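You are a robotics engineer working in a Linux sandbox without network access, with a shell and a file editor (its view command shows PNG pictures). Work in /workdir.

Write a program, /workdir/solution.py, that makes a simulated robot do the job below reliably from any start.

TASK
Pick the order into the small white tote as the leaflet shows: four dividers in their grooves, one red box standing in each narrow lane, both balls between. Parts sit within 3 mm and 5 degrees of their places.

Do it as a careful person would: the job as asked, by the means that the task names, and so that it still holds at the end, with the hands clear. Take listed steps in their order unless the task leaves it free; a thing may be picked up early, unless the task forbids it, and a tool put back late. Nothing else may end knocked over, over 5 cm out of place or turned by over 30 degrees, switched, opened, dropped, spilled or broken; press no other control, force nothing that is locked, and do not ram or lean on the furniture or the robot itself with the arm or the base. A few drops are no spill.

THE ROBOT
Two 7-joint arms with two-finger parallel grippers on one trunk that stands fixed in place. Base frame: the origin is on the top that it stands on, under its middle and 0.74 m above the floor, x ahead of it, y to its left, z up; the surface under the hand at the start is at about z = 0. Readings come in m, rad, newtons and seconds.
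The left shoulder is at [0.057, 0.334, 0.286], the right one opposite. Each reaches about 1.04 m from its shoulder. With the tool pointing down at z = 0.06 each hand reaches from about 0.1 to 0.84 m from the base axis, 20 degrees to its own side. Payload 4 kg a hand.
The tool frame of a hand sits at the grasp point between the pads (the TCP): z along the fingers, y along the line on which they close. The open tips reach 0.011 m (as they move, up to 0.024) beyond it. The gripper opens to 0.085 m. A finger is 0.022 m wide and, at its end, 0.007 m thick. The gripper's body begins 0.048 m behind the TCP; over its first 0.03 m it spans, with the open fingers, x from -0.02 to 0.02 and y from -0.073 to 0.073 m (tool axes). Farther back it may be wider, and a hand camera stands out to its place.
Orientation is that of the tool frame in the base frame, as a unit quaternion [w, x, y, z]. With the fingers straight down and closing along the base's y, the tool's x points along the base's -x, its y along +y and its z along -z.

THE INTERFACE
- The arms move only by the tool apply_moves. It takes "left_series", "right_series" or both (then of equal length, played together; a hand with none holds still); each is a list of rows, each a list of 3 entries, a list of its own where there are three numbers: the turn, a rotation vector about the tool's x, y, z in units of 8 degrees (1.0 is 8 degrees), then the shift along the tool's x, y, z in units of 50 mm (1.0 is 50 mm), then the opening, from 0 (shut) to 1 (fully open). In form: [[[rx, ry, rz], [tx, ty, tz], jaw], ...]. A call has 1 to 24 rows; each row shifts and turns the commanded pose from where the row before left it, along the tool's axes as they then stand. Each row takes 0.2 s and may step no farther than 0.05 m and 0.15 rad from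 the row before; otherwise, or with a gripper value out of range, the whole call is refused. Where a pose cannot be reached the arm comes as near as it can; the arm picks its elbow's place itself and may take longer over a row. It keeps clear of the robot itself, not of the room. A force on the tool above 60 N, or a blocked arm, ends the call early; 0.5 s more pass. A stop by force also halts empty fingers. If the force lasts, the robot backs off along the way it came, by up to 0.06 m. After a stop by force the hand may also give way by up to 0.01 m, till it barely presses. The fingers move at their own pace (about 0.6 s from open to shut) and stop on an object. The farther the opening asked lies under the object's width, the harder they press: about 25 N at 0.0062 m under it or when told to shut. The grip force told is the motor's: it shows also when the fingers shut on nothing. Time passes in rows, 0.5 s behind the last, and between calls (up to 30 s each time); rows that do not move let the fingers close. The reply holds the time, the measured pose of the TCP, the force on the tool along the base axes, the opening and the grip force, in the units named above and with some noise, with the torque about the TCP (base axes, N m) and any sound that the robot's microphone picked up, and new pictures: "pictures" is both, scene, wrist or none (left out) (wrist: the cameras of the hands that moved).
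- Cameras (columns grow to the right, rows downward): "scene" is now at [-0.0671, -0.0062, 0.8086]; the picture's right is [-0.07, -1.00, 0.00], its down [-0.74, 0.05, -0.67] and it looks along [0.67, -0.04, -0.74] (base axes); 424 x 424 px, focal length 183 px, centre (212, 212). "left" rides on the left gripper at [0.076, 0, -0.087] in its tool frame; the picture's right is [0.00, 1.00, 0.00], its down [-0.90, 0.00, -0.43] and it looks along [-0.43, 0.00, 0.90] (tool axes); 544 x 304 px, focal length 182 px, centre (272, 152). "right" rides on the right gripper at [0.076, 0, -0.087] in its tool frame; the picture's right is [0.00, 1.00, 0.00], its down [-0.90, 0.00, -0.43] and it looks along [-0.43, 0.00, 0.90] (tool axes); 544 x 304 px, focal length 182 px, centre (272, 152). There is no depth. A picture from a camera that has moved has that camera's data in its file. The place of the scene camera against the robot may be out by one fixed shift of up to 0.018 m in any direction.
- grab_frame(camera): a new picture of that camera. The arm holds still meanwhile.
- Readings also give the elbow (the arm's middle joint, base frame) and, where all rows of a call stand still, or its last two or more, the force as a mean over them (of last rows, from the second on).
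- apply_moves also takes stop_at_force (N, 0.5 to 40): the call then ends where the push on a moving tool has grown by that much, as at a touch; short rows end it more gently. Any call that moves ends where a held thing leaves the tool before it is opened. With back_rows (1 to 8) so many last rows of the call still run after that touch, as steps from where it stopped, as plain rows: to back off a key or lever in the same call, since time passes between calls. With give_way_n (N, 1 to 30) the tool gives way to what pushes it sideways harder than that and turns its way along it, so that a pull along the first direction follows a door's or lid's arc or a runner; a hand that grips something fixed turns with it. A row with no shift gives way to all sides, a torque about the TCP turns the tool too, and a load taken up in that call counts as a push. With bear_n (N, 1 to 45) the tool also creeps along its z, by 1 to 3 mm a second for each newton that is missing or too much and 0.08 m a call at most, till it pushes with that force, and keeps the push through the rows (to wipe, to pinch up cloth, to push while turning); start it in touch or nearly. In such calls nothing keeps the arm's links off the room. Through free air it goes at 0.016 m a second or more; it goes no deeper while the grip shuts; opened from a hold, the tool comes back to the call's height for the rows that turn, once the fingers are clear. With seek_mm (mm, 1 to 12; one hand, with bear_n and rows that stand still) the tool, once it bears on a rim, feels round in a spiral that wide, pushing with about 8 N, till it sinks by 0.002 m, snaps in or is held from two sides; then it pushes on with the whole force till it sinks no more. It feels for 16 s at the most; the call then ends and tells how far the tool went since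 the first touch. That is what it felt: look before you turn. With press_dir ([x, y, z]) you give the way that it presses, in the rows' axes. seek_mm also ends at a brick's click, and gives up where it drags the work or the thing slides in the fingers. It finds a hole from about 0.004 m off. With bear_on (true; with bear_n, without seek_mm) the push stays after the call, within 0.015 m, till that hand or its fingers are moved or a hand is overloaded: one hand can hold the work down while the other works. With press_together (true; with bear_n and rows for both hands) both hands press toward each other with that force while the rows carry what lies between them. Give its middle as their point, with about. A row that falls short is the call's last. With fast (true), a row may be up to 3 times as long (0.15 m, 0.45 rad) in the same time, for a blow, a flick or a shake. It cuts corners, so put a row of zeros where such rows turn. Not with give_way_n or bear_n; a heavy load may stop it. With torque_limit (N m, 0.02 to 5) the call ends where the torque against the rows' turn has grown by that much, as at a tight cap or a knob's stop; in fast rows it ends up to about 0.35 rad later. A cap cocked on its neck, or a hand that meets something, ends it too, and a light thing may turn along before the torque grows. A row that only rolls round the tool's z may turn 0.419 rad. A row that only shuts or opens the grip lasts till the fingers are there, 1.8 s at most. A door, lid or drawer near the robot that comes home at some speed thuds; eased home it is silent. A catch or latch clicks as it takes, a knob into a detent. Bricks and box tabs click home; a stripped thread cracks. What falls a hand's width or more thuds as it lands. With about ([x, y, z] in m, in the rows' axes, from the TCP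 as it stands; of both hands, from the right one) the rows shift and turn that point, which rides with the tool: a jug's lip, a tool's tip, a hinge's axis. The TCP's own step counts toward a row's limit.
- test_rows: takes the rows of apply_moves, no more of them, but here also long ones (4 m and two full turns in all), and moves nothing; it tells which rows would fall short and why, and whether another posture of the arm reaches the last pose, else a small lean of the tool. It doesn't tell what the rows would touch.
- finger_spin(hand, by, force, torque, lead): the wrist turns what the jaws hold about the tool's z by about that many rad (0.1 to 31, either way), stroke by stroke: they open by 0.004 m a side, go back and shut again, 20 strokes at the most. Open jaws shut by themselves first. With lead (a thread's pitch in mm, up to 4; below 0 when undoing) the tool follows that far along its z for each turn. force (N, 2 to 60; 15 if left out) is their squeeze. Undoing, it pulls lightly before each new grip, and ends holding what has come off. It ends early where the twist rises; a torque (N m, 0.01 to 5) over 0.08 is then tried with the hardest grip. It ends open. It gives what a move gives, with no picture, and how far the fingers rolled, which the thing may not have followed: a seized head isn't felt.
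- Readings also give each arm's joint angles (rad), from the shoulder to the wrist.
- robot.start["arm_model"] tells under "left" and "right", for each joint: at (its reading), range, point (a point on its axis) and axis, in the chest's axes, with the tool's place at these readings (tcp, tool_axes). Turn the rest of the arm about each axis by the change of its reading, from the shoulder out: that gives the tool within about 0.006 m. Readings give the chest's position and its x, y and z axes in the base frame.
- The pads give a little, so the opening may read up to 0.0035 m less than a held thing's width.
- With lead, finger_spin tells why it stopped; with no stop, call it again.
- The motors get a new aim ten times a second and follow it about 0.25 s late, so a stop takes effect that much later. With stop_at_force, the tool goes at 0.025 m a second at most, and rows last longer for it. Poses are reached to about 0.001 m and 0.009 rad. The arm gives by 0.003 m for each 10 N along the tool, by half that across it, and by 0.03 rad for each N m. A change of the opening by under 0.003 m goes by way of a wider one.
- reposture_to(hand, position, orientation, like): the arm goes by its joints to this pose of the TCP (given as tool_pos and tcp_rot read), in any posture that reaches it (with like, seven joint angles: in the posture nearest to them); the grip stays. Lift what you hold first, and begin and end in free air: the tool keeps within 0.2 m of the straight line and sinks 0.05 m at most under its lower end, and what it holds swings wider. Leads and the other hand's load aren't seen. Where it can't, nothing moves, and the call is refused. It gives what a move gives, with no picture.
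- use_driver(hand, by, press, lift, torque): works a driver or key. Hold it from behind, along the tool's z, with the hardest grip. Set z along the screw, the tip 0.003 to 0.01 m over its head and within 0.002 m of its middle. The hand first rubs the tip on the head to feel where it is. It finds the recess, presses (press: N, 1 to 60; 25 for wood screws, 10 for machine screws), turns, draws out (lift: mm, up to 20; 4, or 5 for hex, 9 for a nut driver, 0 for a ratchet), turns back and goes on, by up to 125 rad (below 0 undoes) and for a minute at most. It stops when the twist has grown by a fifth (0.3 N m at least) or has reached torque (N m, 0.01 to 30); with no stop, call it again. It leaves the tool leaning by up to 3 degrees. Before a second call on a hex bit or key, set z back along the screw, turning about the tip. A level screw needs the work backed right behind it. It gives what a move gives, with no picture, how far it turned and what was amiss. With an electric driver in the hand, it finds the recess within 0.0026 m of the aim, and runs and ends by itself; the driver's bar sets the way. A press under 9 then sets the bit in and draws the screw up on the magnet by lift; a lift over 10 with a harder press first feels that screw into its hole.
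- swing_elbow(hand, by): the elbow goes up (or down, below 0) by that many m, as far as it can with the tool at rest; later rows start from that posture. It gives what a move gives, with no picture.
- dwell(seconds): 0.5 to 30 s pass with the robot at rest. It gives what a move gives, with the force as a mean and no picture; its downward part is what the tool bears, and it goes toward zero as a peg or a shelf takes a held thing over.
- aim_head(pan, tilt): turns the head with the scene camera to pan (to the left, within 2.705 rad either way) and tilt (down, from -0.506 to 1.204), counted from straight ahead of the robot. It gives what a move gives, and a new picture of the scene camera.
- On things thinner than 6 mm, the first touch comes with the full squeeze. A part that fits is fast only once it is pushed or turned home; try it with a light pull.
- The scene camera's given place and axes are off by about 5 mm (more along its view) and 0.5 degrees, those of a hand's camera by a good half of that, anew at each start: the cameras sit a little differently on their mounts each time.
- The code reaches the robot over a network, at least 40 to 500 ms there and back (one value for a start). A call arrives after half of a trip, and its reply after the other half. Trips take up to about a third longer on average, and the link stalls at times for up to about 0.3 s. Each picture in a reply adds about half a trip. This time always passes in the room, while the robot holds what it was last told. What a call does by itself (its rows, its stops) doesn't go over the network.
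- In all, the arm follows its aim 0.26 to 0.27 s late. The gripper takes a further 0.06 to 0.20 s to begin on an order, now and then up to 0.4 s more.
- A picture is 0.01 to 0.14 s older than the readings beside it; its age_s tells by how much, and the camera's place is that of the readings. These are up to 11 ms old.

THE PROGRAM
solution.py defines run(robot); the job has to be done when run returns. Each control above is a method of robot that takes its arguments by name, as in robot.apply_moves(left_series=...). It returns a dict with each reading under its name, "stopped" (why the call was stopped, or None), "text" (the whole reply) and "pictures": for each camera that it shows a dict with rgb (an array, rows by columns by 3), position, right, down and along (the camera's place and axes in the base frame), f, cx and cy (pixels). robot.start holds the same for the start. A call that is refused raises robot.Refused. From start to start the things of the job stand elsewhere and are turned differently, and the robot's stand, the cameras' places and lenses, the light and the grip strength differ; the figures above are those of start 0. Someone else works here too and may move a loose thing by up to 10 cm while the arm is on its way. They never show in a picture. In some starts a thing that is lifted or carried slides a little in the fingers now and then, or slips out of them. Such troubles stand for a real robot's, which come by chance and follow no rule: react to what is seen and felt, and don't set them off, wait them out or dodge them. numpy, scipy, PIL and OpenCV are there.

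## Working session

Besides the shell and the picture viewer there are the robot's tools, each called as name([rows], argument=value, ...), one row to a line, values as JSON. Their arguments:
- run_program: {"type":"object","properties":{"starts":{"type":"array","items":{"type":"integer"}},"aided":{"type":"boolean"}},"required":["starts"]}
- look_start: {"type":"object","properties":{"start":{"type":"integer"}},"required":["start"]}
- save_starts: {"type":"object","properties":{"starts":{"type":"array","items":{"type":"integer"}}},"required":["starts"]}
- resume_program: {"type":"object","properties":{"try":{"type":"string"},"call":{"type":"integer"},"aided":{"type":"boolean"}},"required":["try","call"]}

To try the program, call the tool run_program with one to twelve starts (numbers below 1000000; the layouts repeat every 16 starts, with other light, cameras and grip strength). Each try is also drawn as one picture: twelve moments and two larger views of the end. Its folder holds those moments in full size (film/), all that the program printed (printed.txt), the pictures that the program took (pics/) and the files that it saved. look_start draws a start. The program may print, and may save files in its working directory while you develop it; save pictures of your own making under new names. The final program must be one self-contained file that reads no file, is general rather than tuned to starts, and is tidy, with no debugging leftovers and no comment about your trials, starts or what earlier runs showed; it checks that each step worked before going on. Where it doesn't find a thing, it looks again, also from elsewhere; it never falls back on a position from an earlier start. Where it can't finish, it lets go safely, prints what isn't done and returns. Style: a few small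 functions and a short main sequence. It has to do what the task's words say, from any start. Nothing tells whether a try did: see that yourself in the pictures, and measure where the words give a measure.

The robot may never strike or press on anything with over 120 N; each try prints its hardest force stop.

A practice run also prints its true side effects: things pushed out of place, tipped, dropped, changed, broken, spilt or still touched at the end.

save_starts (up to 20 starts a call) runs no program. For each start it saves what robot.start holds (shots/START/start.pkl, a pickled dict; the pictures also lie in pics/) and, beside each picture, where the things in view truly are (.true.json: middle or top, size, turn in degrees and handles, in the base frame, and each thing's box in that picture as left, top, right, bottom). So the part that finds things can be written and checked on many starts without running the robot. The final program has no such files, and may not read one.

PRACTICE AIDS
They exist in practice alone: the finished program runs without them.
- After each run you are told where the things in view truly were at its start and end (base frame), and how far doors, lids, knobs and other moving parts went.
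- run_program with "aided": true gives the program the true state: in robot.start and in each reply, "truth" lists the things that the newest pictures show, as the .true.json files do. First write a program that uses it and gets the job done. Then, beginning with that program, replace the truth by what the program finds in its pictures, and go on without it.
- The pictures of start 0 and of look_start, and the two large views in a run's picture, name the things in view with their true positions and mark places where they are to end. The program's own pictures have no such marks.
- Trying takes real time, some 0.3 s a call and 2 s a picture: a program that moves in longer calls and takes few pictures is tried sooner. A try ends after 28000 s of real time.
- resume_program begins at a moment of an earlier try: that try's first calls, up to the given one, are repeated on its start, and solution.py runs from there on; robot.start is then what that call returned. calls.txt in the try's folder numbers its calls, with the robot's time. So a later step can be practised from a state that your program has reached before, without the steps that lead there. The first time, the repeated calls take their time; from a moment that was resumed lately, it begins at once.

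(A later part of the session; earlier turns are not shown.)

View /tmp/scenes.png

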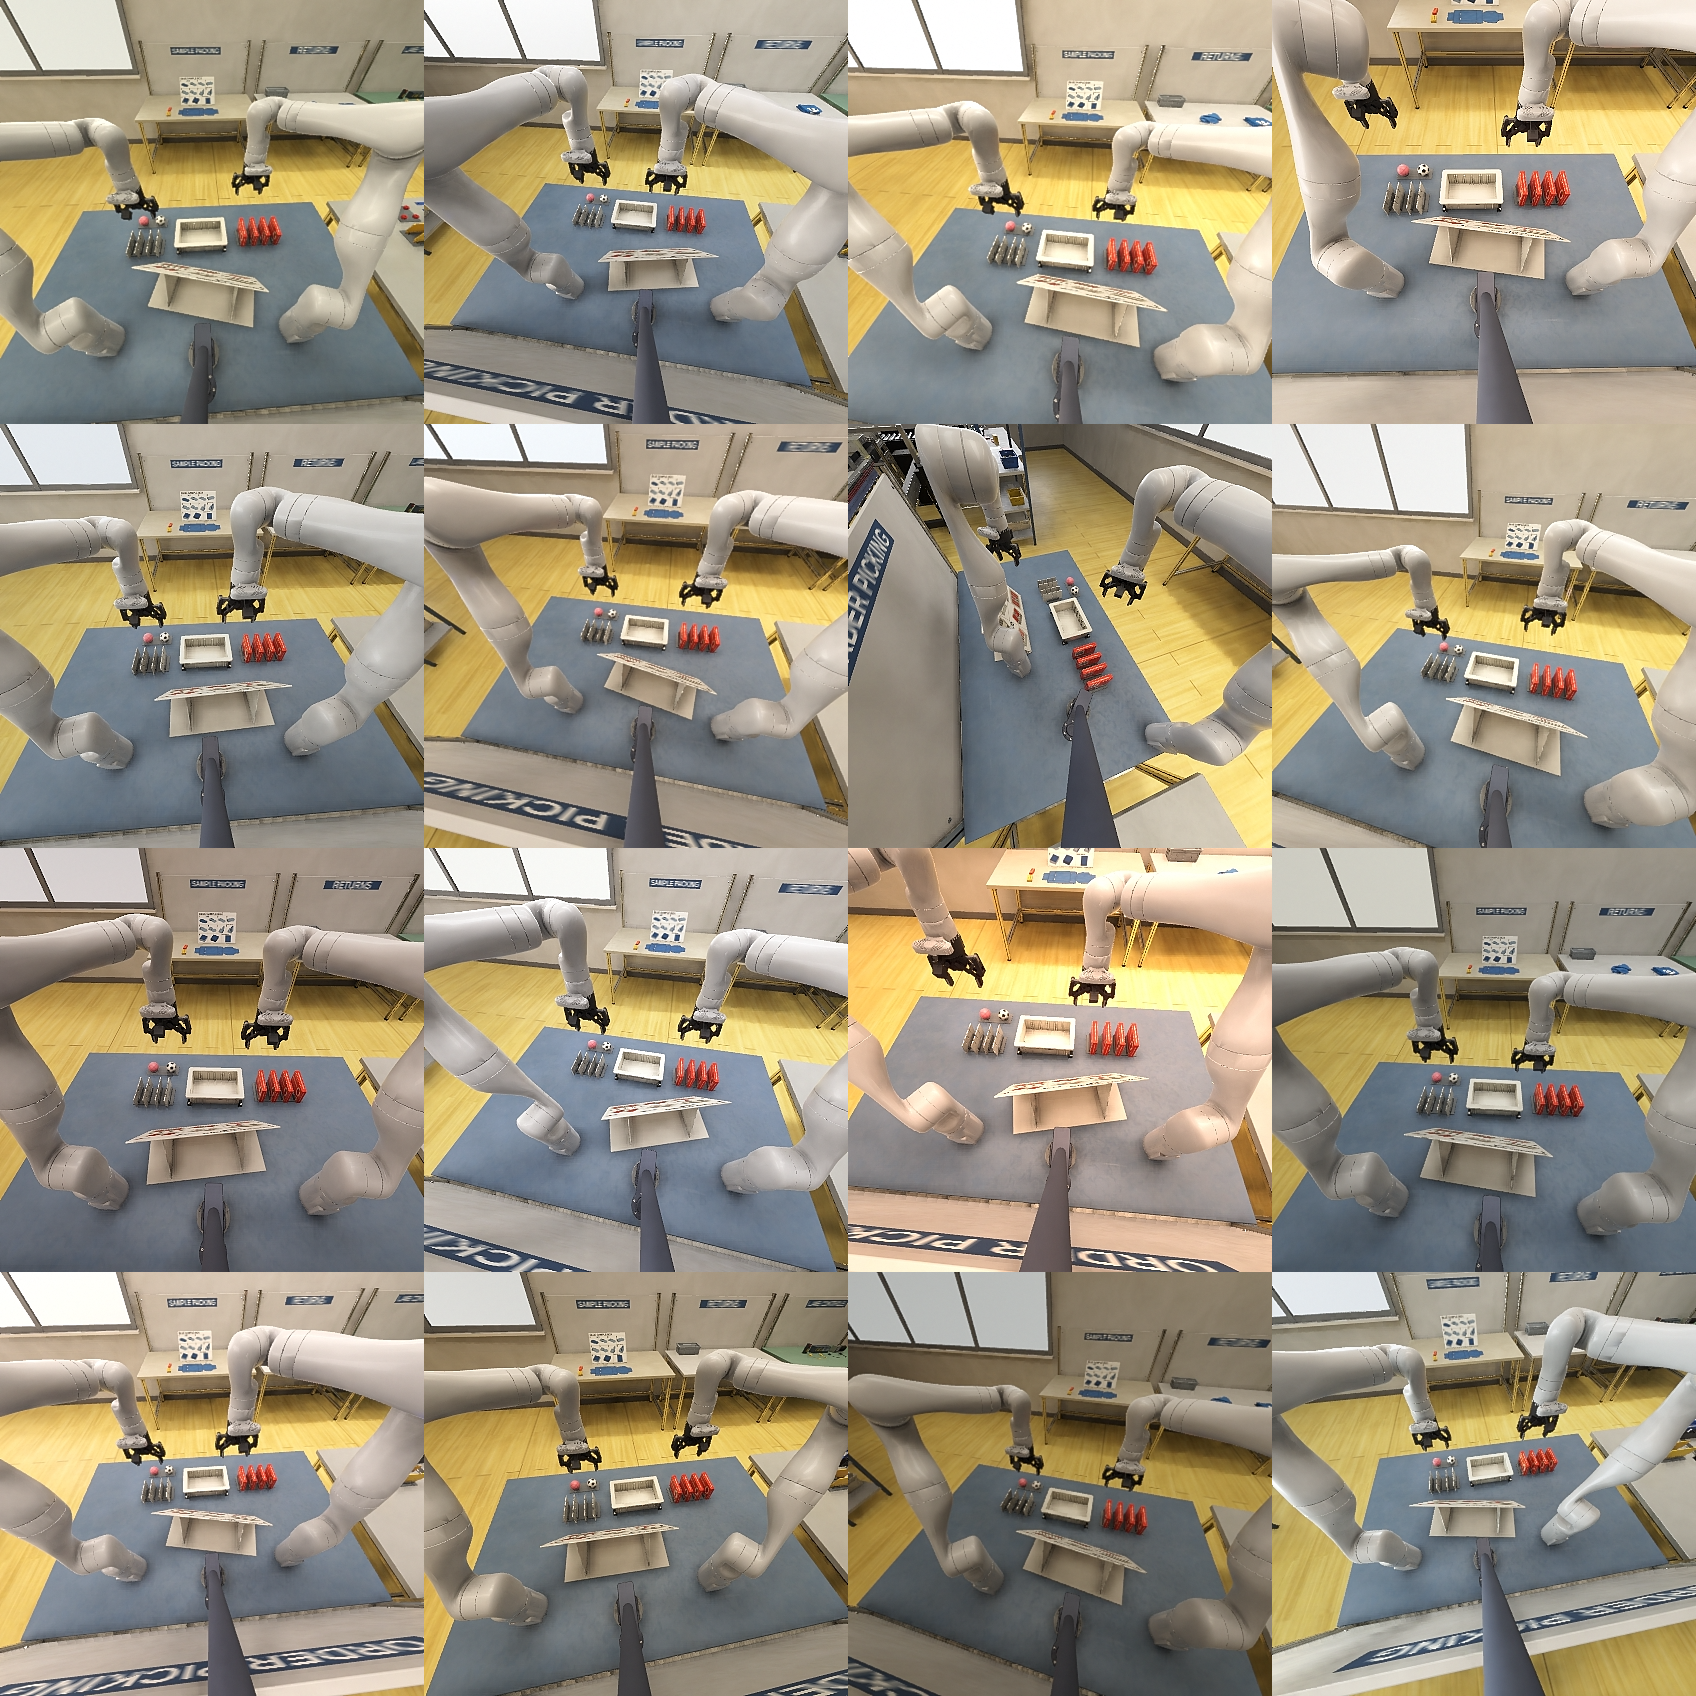

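View /tmp/lefts.png

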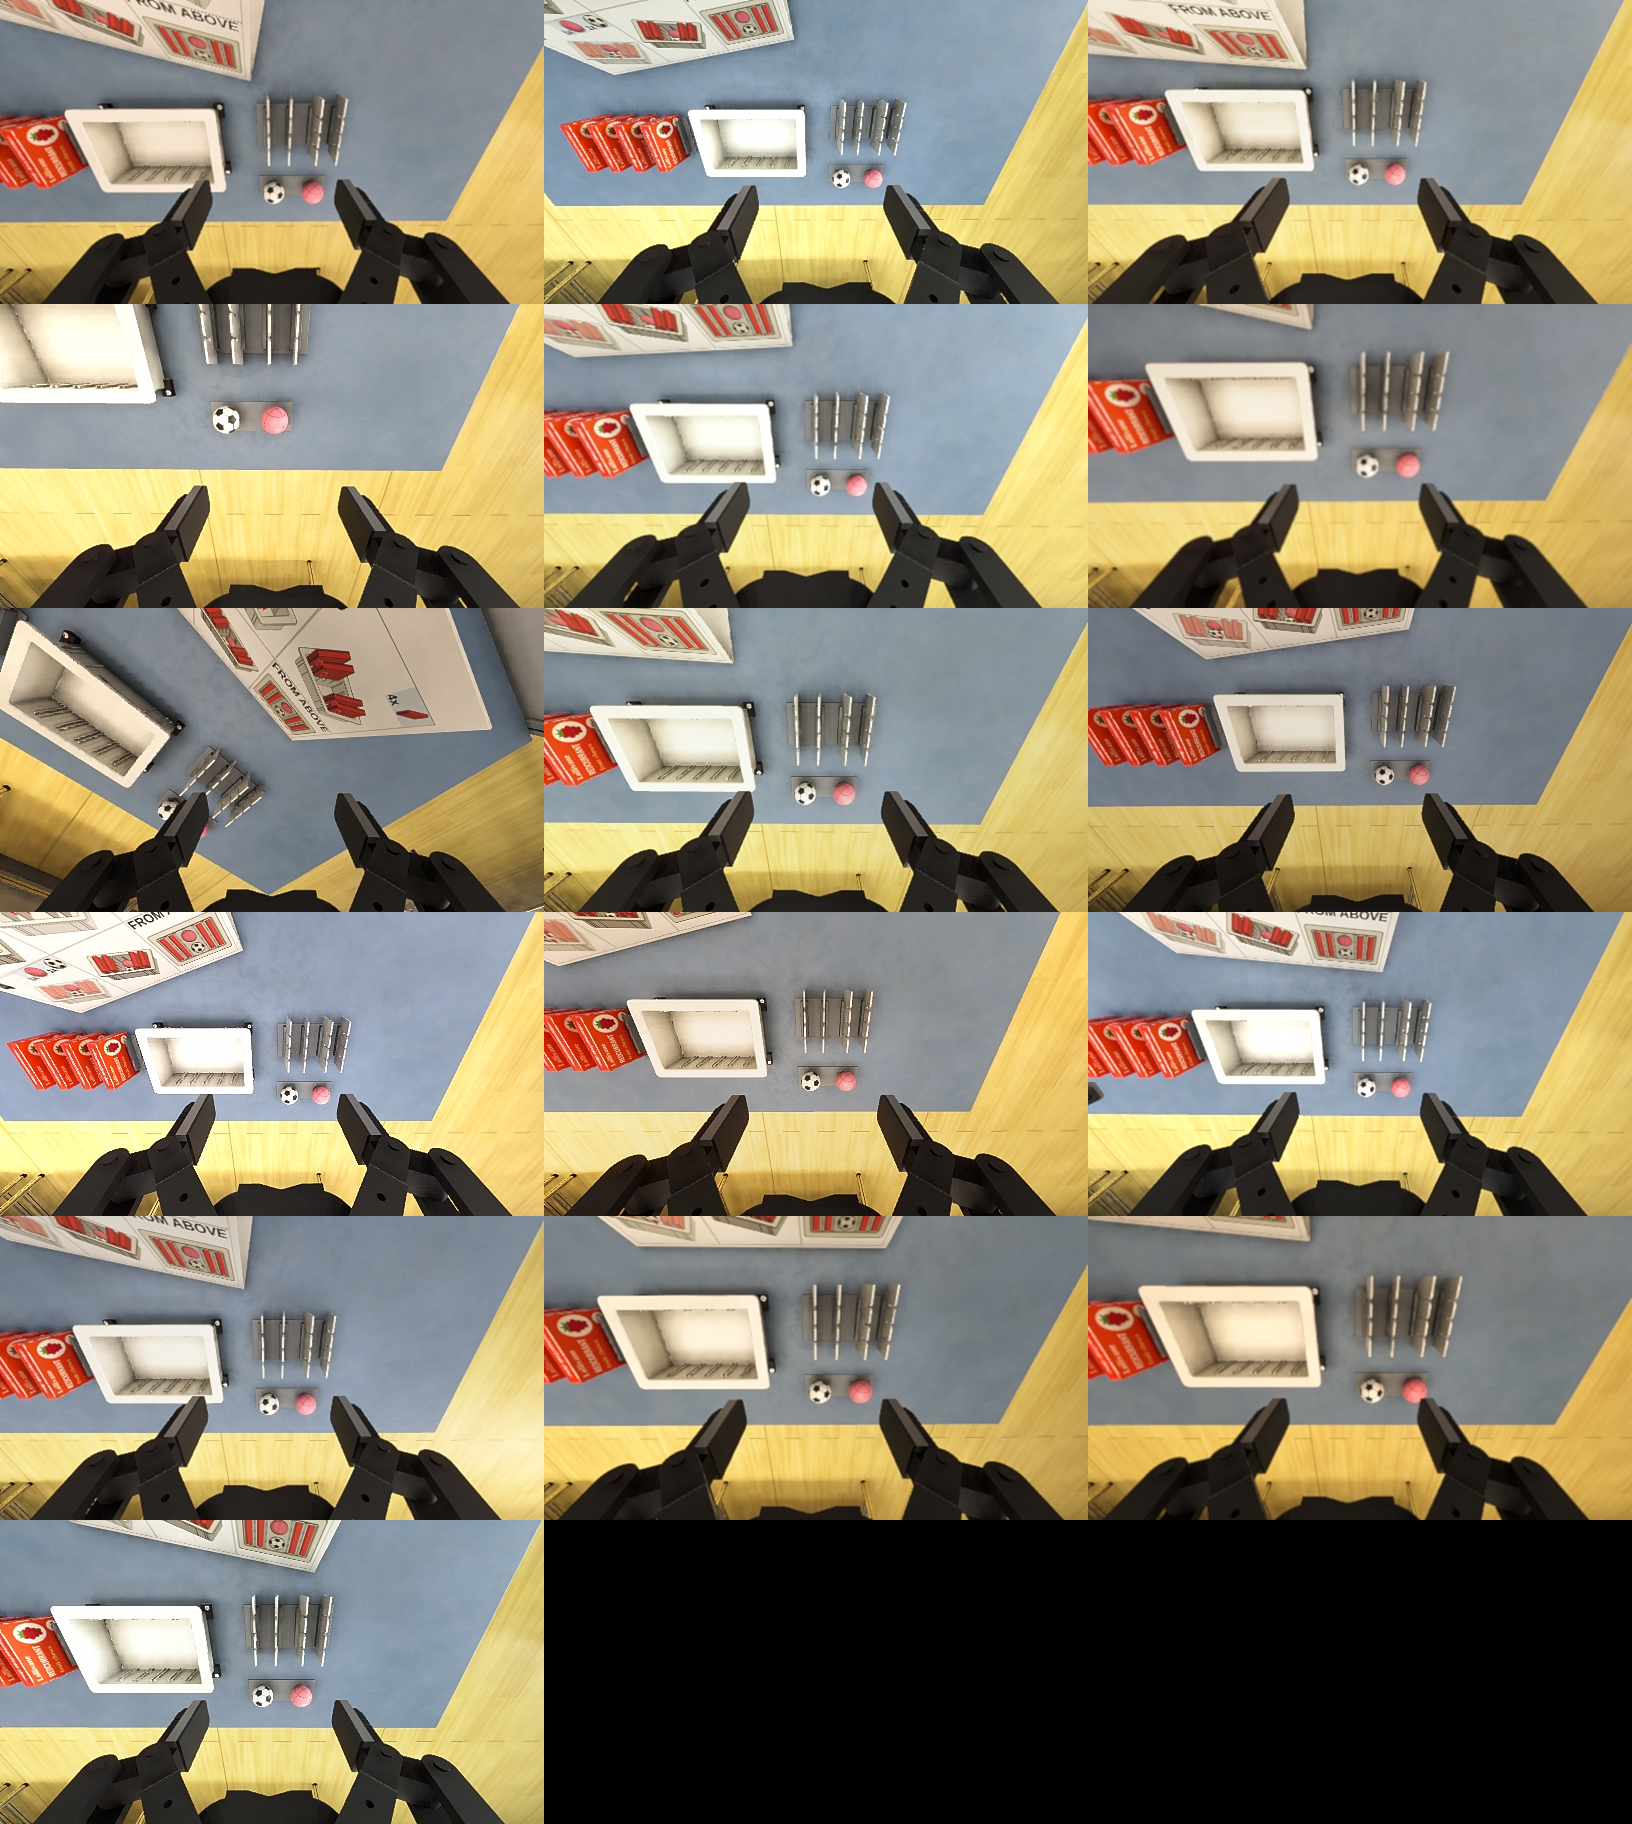

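View /tmp/rights.png

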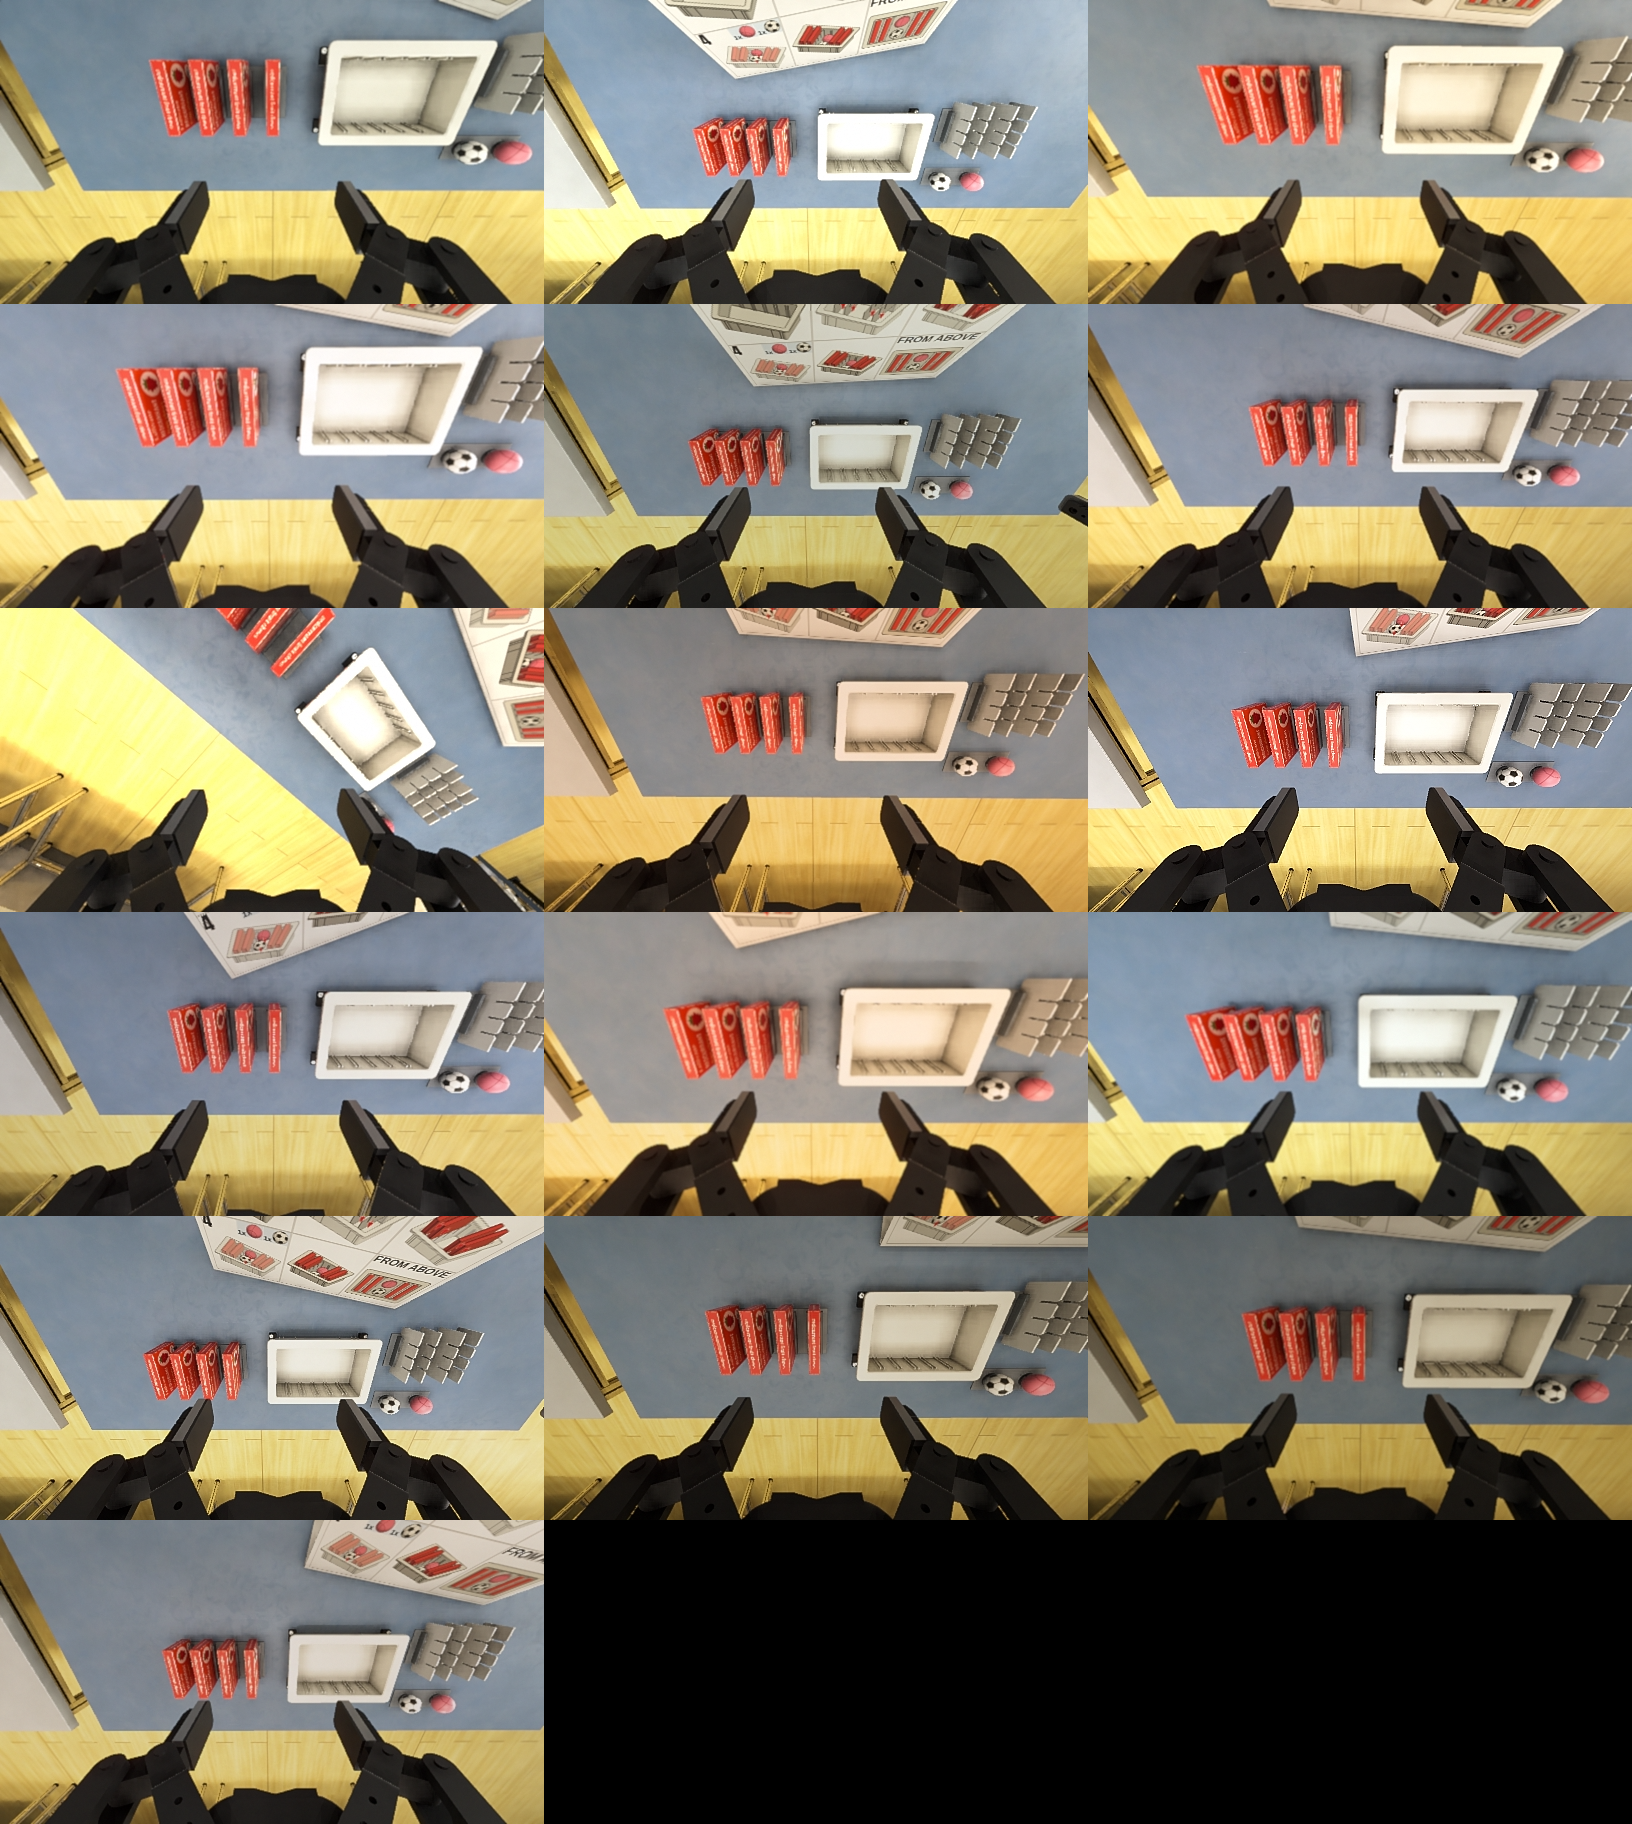

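```bash
mkdir -p /workdir/dev; cd /workdir; cat > dev/motion.py <<'EOF'
import numpy as np, pickle
from scipy.spatial.transform import Rotation as Rot

def pose(r, hand):
    w,x,y,z = r[hand+"_tcp_rot"]
    return np.array(r[hand+"_tool_pos"],float), Rot.from_quat([x,y,z,w]).as_matrix()

DOWN = np.diag([-1.,1.,-1.])
def Rz(a): return Rot.from_euler('z',a,degrees=True).as_matrix()
def Ry(a): return Rot.from_euler('y',a,degrees=True).as_matrix()
def Rx(a): return Rot.from_euler('x',a,degrees=True).as_matrix()

def rows_to(p0,R0,p1,R1,jaw,step=0.04,turn=0.13):
    rv = Rot.from_matrix(R0.T@R1).as_rotvec()
    n = max(1,int(np.ceil(max(np.linalg.norm(p1-p0)/step, np.linalg.norm(rv)/turn))))
    rows=[]; R=R0
    for i in range(n):
        rows.append([list(map(float,rv/n/np.radians(8))), list(map(float,R.T@(p1-p0)/n/0.05)), float(jaw)])
        R=R@Rot.from_rotvec(rv/n).as_matrix()
    return rows

class Bot:
    def __init__(s,robot):
        s.robot=robot; s.r=robot.start; s.jaw={'left':1,'right':1}; s.shots=[]
    def pose(s,h): return pose(s.r,h)
    def go(s,h,p,R,jaw=None,pic=None,step=0.04,**kw):
        if jaw is not None: s.jaw[h]=jaw
        p0,R0=s.pose(h)
        rows=rows_to(p0,R0,np.array(p,float),R,s.jaw[h],step)
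        while rows:
            k=dict(kw); k[h+'_series']=rows[:24]; rows=rows[24:]
            s.r=s.robot.apply_moves(**k)
            if s.r['stopped']: print('stopped',s.r['stopped']); break
        p1,R1=s.pose(h)
        print(h,'go',np.round(p,4),'err',np.round((p1-p)*1000,1),np.round(np.degrees(Rot.from_matrix(R1@R.T).as_rotvec()),2),'F',s.r[h+'_force'],'w',s.r[h+'_grip_width'],'t',s.r['time_s'])
        if pic: s.snap(h,pic)
    def snap(s,h,name):
        r=s.robot.grab_frame(camera=h)
        s.shots.append((name,h,r))
        pickle.dump(s.shots,open('shots.pkl','wb'))
        return r
EOF
cat dev/motion.py > solution.py; cat >> solution.py <<'EOF'

def run(robot):
    b=Bot(robot)
    b.go('right',[0.5,-0.35,0.3],DOWN)
    print(b.r['text'])
    b.go('left',[0.5,0.0,0.28],DOWN,pic='a')
    print(b.shots[-1][2]['text'])
    b.go('left',[0.5,0.0,0.14],DOWN,pic='tote')
    b.go('left',[0.51,0.0,0.10],DOWN,pic='tote2')
    b.go('left',[0.47,0.06,0.10],DOWN,pic='tote3')
    b.go('left',[0.47,0.06,0.16],DOWN)
    b.go('left',[0.47,0.275,0.14],DOWN,pic='rack')
    b.go('left',[0.44,0.209,0.10],DOWN,pic='rack1')
    b.go('left',[0.595,0.265,0.10],DOWN,pic='balls')
    b.go('left',[0.50,0.275,0.16],DOWN)
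    b.go('left',[0.44,0.39,0.11],Rz(-90)@DOWN,pic='rackside')
    b.go('left',[0.50,0.3,0.25],Rz(-90)@DOWN)
    b.go('left',[0.50,0.05,0.14],Rz(-90)@DOWN,pic='toteside')
    b.go('left',[0.50,0.0,0.25],Rz(-90)@DOWN)
    b.go('left',[0.45,0.0,0.22],Rz(-179)@DOWN)
    b.go('left',[0.42,-0.04,0.22],Ry(30)@Rz(-179)@DOWN,pic='leaf')
    b.go('left',[0.34,-0.04,0.17],Ry(45)@Rz(-179)@DOWN,pic='leaf2')
    b.go('left',[0.35,0.07,0.13],Ry(40)@Rz(-179)@DOWN,pic='leaf3')
    b.go('left',[0.5,0.2,0.3],Rz(-179)@DOWN)
    b.go('right',[0.5,-0.29,0.16],DOWN,pic='boxes')
    b.go('right',[0.475,-0.207,0.13],DOWN,pic='boxes1')
    b.go('right',[0.5,-0.35,0.3],DOWN)
EOF
```

```text
(no output)
```

run_program(starts=[8], aided=true)

```text
start 8: the program ran to its end; ended at 48 s after 36 calls; force stops 0; side effects: none; picture: runs/003_start8/film.png
truly, at the start (base frame, m): short divider middle [0.44, 0.209, 0.036], turned 90.0 degrees; short divider middle [0.44, 0.251, 0.036], turned 90.0 degrees; short divider middle [0.44, 0.299, 0.036], turned 90.0 degrees; short divider middle [0.44, 0.341, 0.036], turned 90.0 degrees; small red box middle [0.475, -0.372, 0.05], turned -180.0 degrees; small red box middle [0.475, -0.317, 0.05], turned -180.0 degrees; small red box middle [0.475, -0.262, 0.05], turned -180.0 degrees; small red box middle [0.475, -0.207, 0.05], turned -180.0 degrees; toy football middle [0.595, 0.22, 0.029], turned 100.0 degrees; toy ball middle [0.595, 0.31, 0.029], turned 100.0 degrees; small order tote middle [0.475, 0.0, 0.038], turned 90.0 degrees; leaflet middle [0.208, 0.033, 0.133], turned 97.0 degrees
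truly, at the end (base frame, m): short divider middle [0.44, 0.209, 0.036], turned 90.0 degrees; short divider middle [0.44, 0.251, 0.036], turned 90.0 degrees; short divider middle [0.44, 0.299, 0.036], turned 90.0 degrees; short divider middle [0.44, 0.341, 0.036], turned 90.0 degrees; small red box middle [0.475, -0.372, 0.05], turned -180.0 degrees; small red box middle [0.475, -0.317, 0.05], turned -180.0 degrees; small red box middle [0.475, -0.262, 0.05], turned -180.0 degrees; small red box middle [0.475, -0.207, 0.05], turned -180.0 degrees; toy football middle [0.595, 0.22, 0.029], turned 100.0 degrees; toy ball middle [0.595, 0.31, 0.029], turned 100.0 degrees; small order tote middle [0.475, 0.0, 0.038], turned 90.0 degrees; leaflet middle [0.208, 0.033, 0.133], turned 97.0 degrees
rce: 0.1
right_joint angles: [-0.492, 0.401, -0.646, 1.457, 0.241, 1.365, 2.979]
right_elbow: [0.198, -0.4117, 0.6755]
right joints allow a turn about the tool's z of: [6.283, -0.873]
chest position: [0.0001, -0.0, 0.2859]
chest axes: [[1.0, -0.0001, 0.0], [0.0001, 1.0, 0.0], [0.0, 0.0, 1.0]]
head pan, tilt: [0.016, 0.831]
left go [0.5  0.   0.28] err [-2.4 -3.2  2.8] [0.   0.   0.11] F [-1.1, 1.1, -0.3] w 0.0853 t 4.8
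taken
left go [0.5  0.   0.14] err [ 3.7  1.5 -2. ] [0. 0. 0.] F [0.8, 0.5, -0.8] w 0.0853 t 8.0
left go [0.51 0.   0.1 ] err [1.1 0.6 0.1] [0.   0.11 0.11] F [0.0, -0.7, -0.3] w 0.0853 t 9.8
left go [0.47 0.06 0.1 ] err [ 0.3 -0.3  0.7] [-0.11 -0.23  0.11] F [0.3, 0.2, 0.1] w 0.0853 t 11.9
left go [0.47 0.06 0.16] err [-0.2  1.9  0.9] [ 0.    0.   -0.46] F [0.3, 0.2, 1.0] w 0.0853 t 13.9
left go [0.47  0.275 0.14 ] err [-4.3  1.9 -2.1] [0.11 0.   0.11] F [-0.2, -0.1, 0.1] w 0.0853 t 16.2
left go [0.44  0.209 0.1  ] err [ 1.1 -1.3 -0.3] [0.23 0.   0.  ] F [-0.5, 0.4, 0.3] w 0.0853 t 18.6
left go [0.595 0.265 0.1  ] err [-0.1 -2.1 -1.1] [0.   0.23 0.  ] F [0.3, -0.8, 0.4] w 0.0853 t 21.3
left go [0.5   0.275 0.16 ] err [-0.6 -0.3  0.7] [-0.34 -0.34 -0.11] F [1.2, -0.2, 0.7] w 0.0853 t 23.5
left go [0.44 0.39 0.11] err [ 16.  -30.6  13.7] [-0.08 -0.08 24.08] F [-0.5, 0.2, 0.8] w 0.0853 t 27.0
left go [0.5  0.3  0.25] err [ -44.2   55.8 -122.4] [ 0.08 -0.08 23.51] F [1.2, -0.2, 0.9] w 0.0853 t 28.8
left go [0.5  0.05 0.14] err [-15.   99.8  -3.9] [ 0.24 -0.41  8.11] F [0.3, 0.9, -0.1] w 0.0853 t 31.2
left go [0.5  0.   0.25] err [-14.5 126.5 -98.5] [ 0.24 -0.41  6.97] F [-0.4, -0.7, 0.0] w 0.0853 t 33.1
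left go [0.45 0.   0.22] err [ 34.6 126.  -68.6] [-0.12 -0.52 95.65] F [-0.2, -0.1, 0.3] w 0.0853 t 34.3
left go [ 0.42 -0.04  0.22] err [ 63.7 164.9 -67.4] [ 24.74 -23.02  93.33] F [0.5, -0.5, -0.1] w 0.0853 t 35.4
left go [ 0.34 -0.04  0.17] err [142.6 164.8 -18.5] [ 36.69 -34.1   89.95] F [-0.6, -0.1, 0.3] w 0.0853 t 37.2
left go [0.35 0.07 0.13] err [130.5  53.8  21.7] [ 32.59 -30.36  91.07] F [-0.3, -0.7, -0.2] w 0.0853 t 39.0
left go [0.5 0.2 0.3] err [ -20.5  -76.1 -146.9] [-0.51 -0.13 94.68] F [-0.4, 1.5, 0.6] w 0.0853 t 40.9
right go [ 0.5  -0.29  0.16] err [-1.   2.7 -4.8] [-0.11  0.11  0.  ] F [-0.7, -0.4, -0.1] w 0.0851 t 42.6
right go [ 0.475 -0.207  0.13 ] err [1.3 2.7 1.3] [-0.23  0.    0.  ] F [-0.6, 0.7, 0.8] w 0.0851 t 44.8
right go [ 0.5  -0.35  0.3 ] err [-3.5 -2.5 -0.9] [ 0.23 -0.34  0.11] F [0.1, 0.8, -0.8] w 0.0851 t 47.8
```

```bash
cd /workdir/runs/003_start8; ls . pics film; head -40 printed.txt; cat calls.txt | head -20; cat > /workdir/dev/sheet.py <<'EOF'
import sys, pickle
from PIL import Image, ImageDraw
def sheet(files,out,cols=2,scale=1.5,labels=None):
    ims=[Image.open(f).convert('RGB') if isinstance(f,str) else Image.fromarray(f) for f in files]
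    w=int(max(i.width for i in ims)*scale); h=int(max(i.height for i in ims)*scale)
    W=Image.new('RGB',(w*cols,h*((len(ims)+cols-1)//cols)))
    for k,i in enumerate(ims):
        i=i.resize((int(i.width*scale),int(i.height*scale)),Image.LANCZOS)
        ImageDraw.Draw(i).text((3,3),labels[k] if labels else (files[k].split('/')[-1] if isinstance(files[k],str) else str(k)),fill=(255,0,255))
        W.paste(i,(w*(k%cols),h*(k//cols)))
    W.save(out)
if __name__=='__main__':
    sheet(sys.argv[4:],sys.argv[1],int(sys.argv[2]),float(sys.argv[3]))
EOF
python3 /workdir/dev/sheet.py /tmp/a.png 2 1.6 $(ls pics/*left.png | sed -n 3,10p)
```

```text
.:
calls.txt
film
film.png
pics
printed.txt
shots.pkl
solution.py

film:
00_0s.png
01_6s.png
02_6s.png
03_12s.png
04_19s.png
05_27s.png
06_27s.png
07_33s.png
08_39s.png
09_45s.png
10_45s.png
11_48s.png

pics:
000_left.json
000_left.png
000_right.json
000_right.png
000_scene.json
000_scene.png
003_left.json
003_left.png
006_left.json
006_left.png
008_left.json
008_left.png
011_left.json
011_left.png
014_left.json
014_left.png
017_left.json
017_left.png
019_left.json
019_left.png
023_left.json
023_left.png
026_left.json
026_left.png
031_left.json
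031_left.png
033_left.json
033_left.png
036_left.json
036_left.png
039_right.json
039_right.png
042_right.json
042_right.png
right go [ 0.5  -0.35  0.3 ] err [ 0.9 -4.7  2. ] [0.11 0.   0.  ] F [-0.5, 0.2, -0.1] w 0.0851 t 2.1
time_s: 2.1
left_tool_pos: [0.4331, 0.154, 0.3551]
left_tcp_rot: [0.0, 0.0, 1.0, 0.0]
left_force: [0.7, -0.1, -0.1]
left_ft_torque: [0.01, -0.01, -0.01]
left_grip_width: 0.0853
left_grasp_force: 0.1
left_joint angles: [0.061, 0.279, -0.515, 1.414, 0.138, 1.484, 2.569]
left_elbow: [0.1745, 0.3276, 0.6877]
right_tool_pos: [0.5009, -0.3547, 0.302]
right_tcp_rot: [0.0, 0.0, 1.0, 0.001]
right_force: [-0.5, 0.2, -0.1]
right_ft_torque: [-0.04, 0.02, -0.03]
right_grip_width: 0.0851
right_grasp_force: 0.1
right_joint angles: [-0.492, 0.401, -0.646, 1.457, 0.241, 1.365, 2.979]
right_elbow: [0.198, -0.4117, 0.6755]
right joints allow a turn about the tool's z of: [6.283, -0.873]
chest position: [0.0001, -0.0, 0.2859]
chest axes: [[1.0, -0.0001, 0.0], [0.0001, 1.0, 0.0], [0.0, 0.0, 1.0]]
head pan, tilt: [0.016, 0.831]
left go [0.5  0.   0.28] err [-2.4 -3.2  2.8] [0.   0.   0.11] F [-1.1, 1.1, -0.3] w 0.0853 t 4.8
taken
left go [0.5  0.   0.14] err [ 3.7  1.5 -2. ] [0. 0. 0.] F [0.8, 0.5, -0.8] w 0.0853 t 8.0
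left go [0.51 0.   0.1 ] err [1.1 0.6 0.1] [0.   0.11 0.11] F [0.0, -0.7, -0.3] w 0.0853 t 9.8
left go [0.47 0.06 0.1 ] err [ 0.3 -0.3  0.7] [-0.11 -0.23  0.11] F [0.3, 0.2, 0.1] w 0.0853 t 11.9
left go [0.47 0.06 0.16] err [-0.2  1.9  0.9] [ 0.    0.   -0.46] F [0.3, 0.2, 1.0] w 0.0853 t 13.9
left go [0.47  0.275 0.14 ] err [-4.3  1.9 -2.1] [0.11 0.   0.11] F [-0.2, -0.1, 0.1] w 0.0853 t 16.2
left go [0.44  0.209 0.1  ] err [ 1.1 -1.3 -0.3] [0.23 0.   0.  ] F [-0.5, 0.4, 0.3] w 0.0853 t 18.6
left go [0.595 0.265 0.1  ] err [-0.1 -2.1 -1.1] [0.   0.23 0.  ] F [0.3, -0.8, 0.4] w 0.0853 t 21.3
left go [0.5   0.275 0.16 ] err [-0.6 -0.3  0.7] [-0.34 -0.34 -0.11] F [1.2, -0.2, 0.7] w 0.0853 t 23.5
left go [0.44 0.39 0.11] err [ 16.  -30.6  13.7] [-0.08 -0.08 24.08] F [-0.5, 0.2, 0.8] w 0.0853 t 27.0
left go [0.5  0.3  0.25] err [ -44.2   55.8 -122.4] [ 0.08 -0.08 23.51] F [1.2, -0.2, 0.9] w 0.0853 t 28.8
left go [0.5  0.05 0.14] err [-15.   99.8  -3.9] [ 0.24 -0.41  8.11] F [0.3, 0.9, -0.1] w 0.0853 t 31.2
left go [0.5  0.   0.25] err [-14.5 126.5 -98.5] [ 0.24 -0.41  6.97] F [-0.4, -0.7, 0.0] w 0.0853 t 33.1
left go [0.45 0.   0.22] err [ 34.6 126.  -68.6] [-0.12 -0.52 95.65] F [-0.2, -0.1, 0.3] w 0.0853 t 34.3
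left go [ 0.42 -0.04  0.22] err [ 63.7 164.9 -67.4] [ 24.74 -23.02  93.33] F [0.5, -0.5, -0.1] w 0.0853 t 35.4
left go [ 0.34 -0.04  0.17] err [142.6 164.8 -18.5] [ 36.69 -34.1   89.95] F [-0.6, -0.1, 0.3] w 0.0853 t 37.2
left go [0.35 0.07 0.13] err [130.5  53.8  21.7] [ 32.59 -30.36  91.07] F [-0.3, -0.7, -0.2] w 0.0853 t 39.0
1 2.1 s apply_moves
2 4.8 s apply_moves
3 5.3 s grab_frame
4 8.0 s apply_moves
5 8.4 s grab_frame
6 9.8 s apply_moves
7 10.3 s grab_frame
8 11.9 s apply_moves
9 12.3 s grab_frame
10 13.9 s apply_moves
11 16.2 s apply_moves
12 16.6 s grab_frame
13 18.6 s apply_moves
14 19.0 s grab_frame
15 21.3 s apply_moves
16 21.7 s grab_frame
17 23.5 s apply_moves
18 27.0 s apply_moves
19 27.4 s grab_frame
20 28.8 s apply_moves
```

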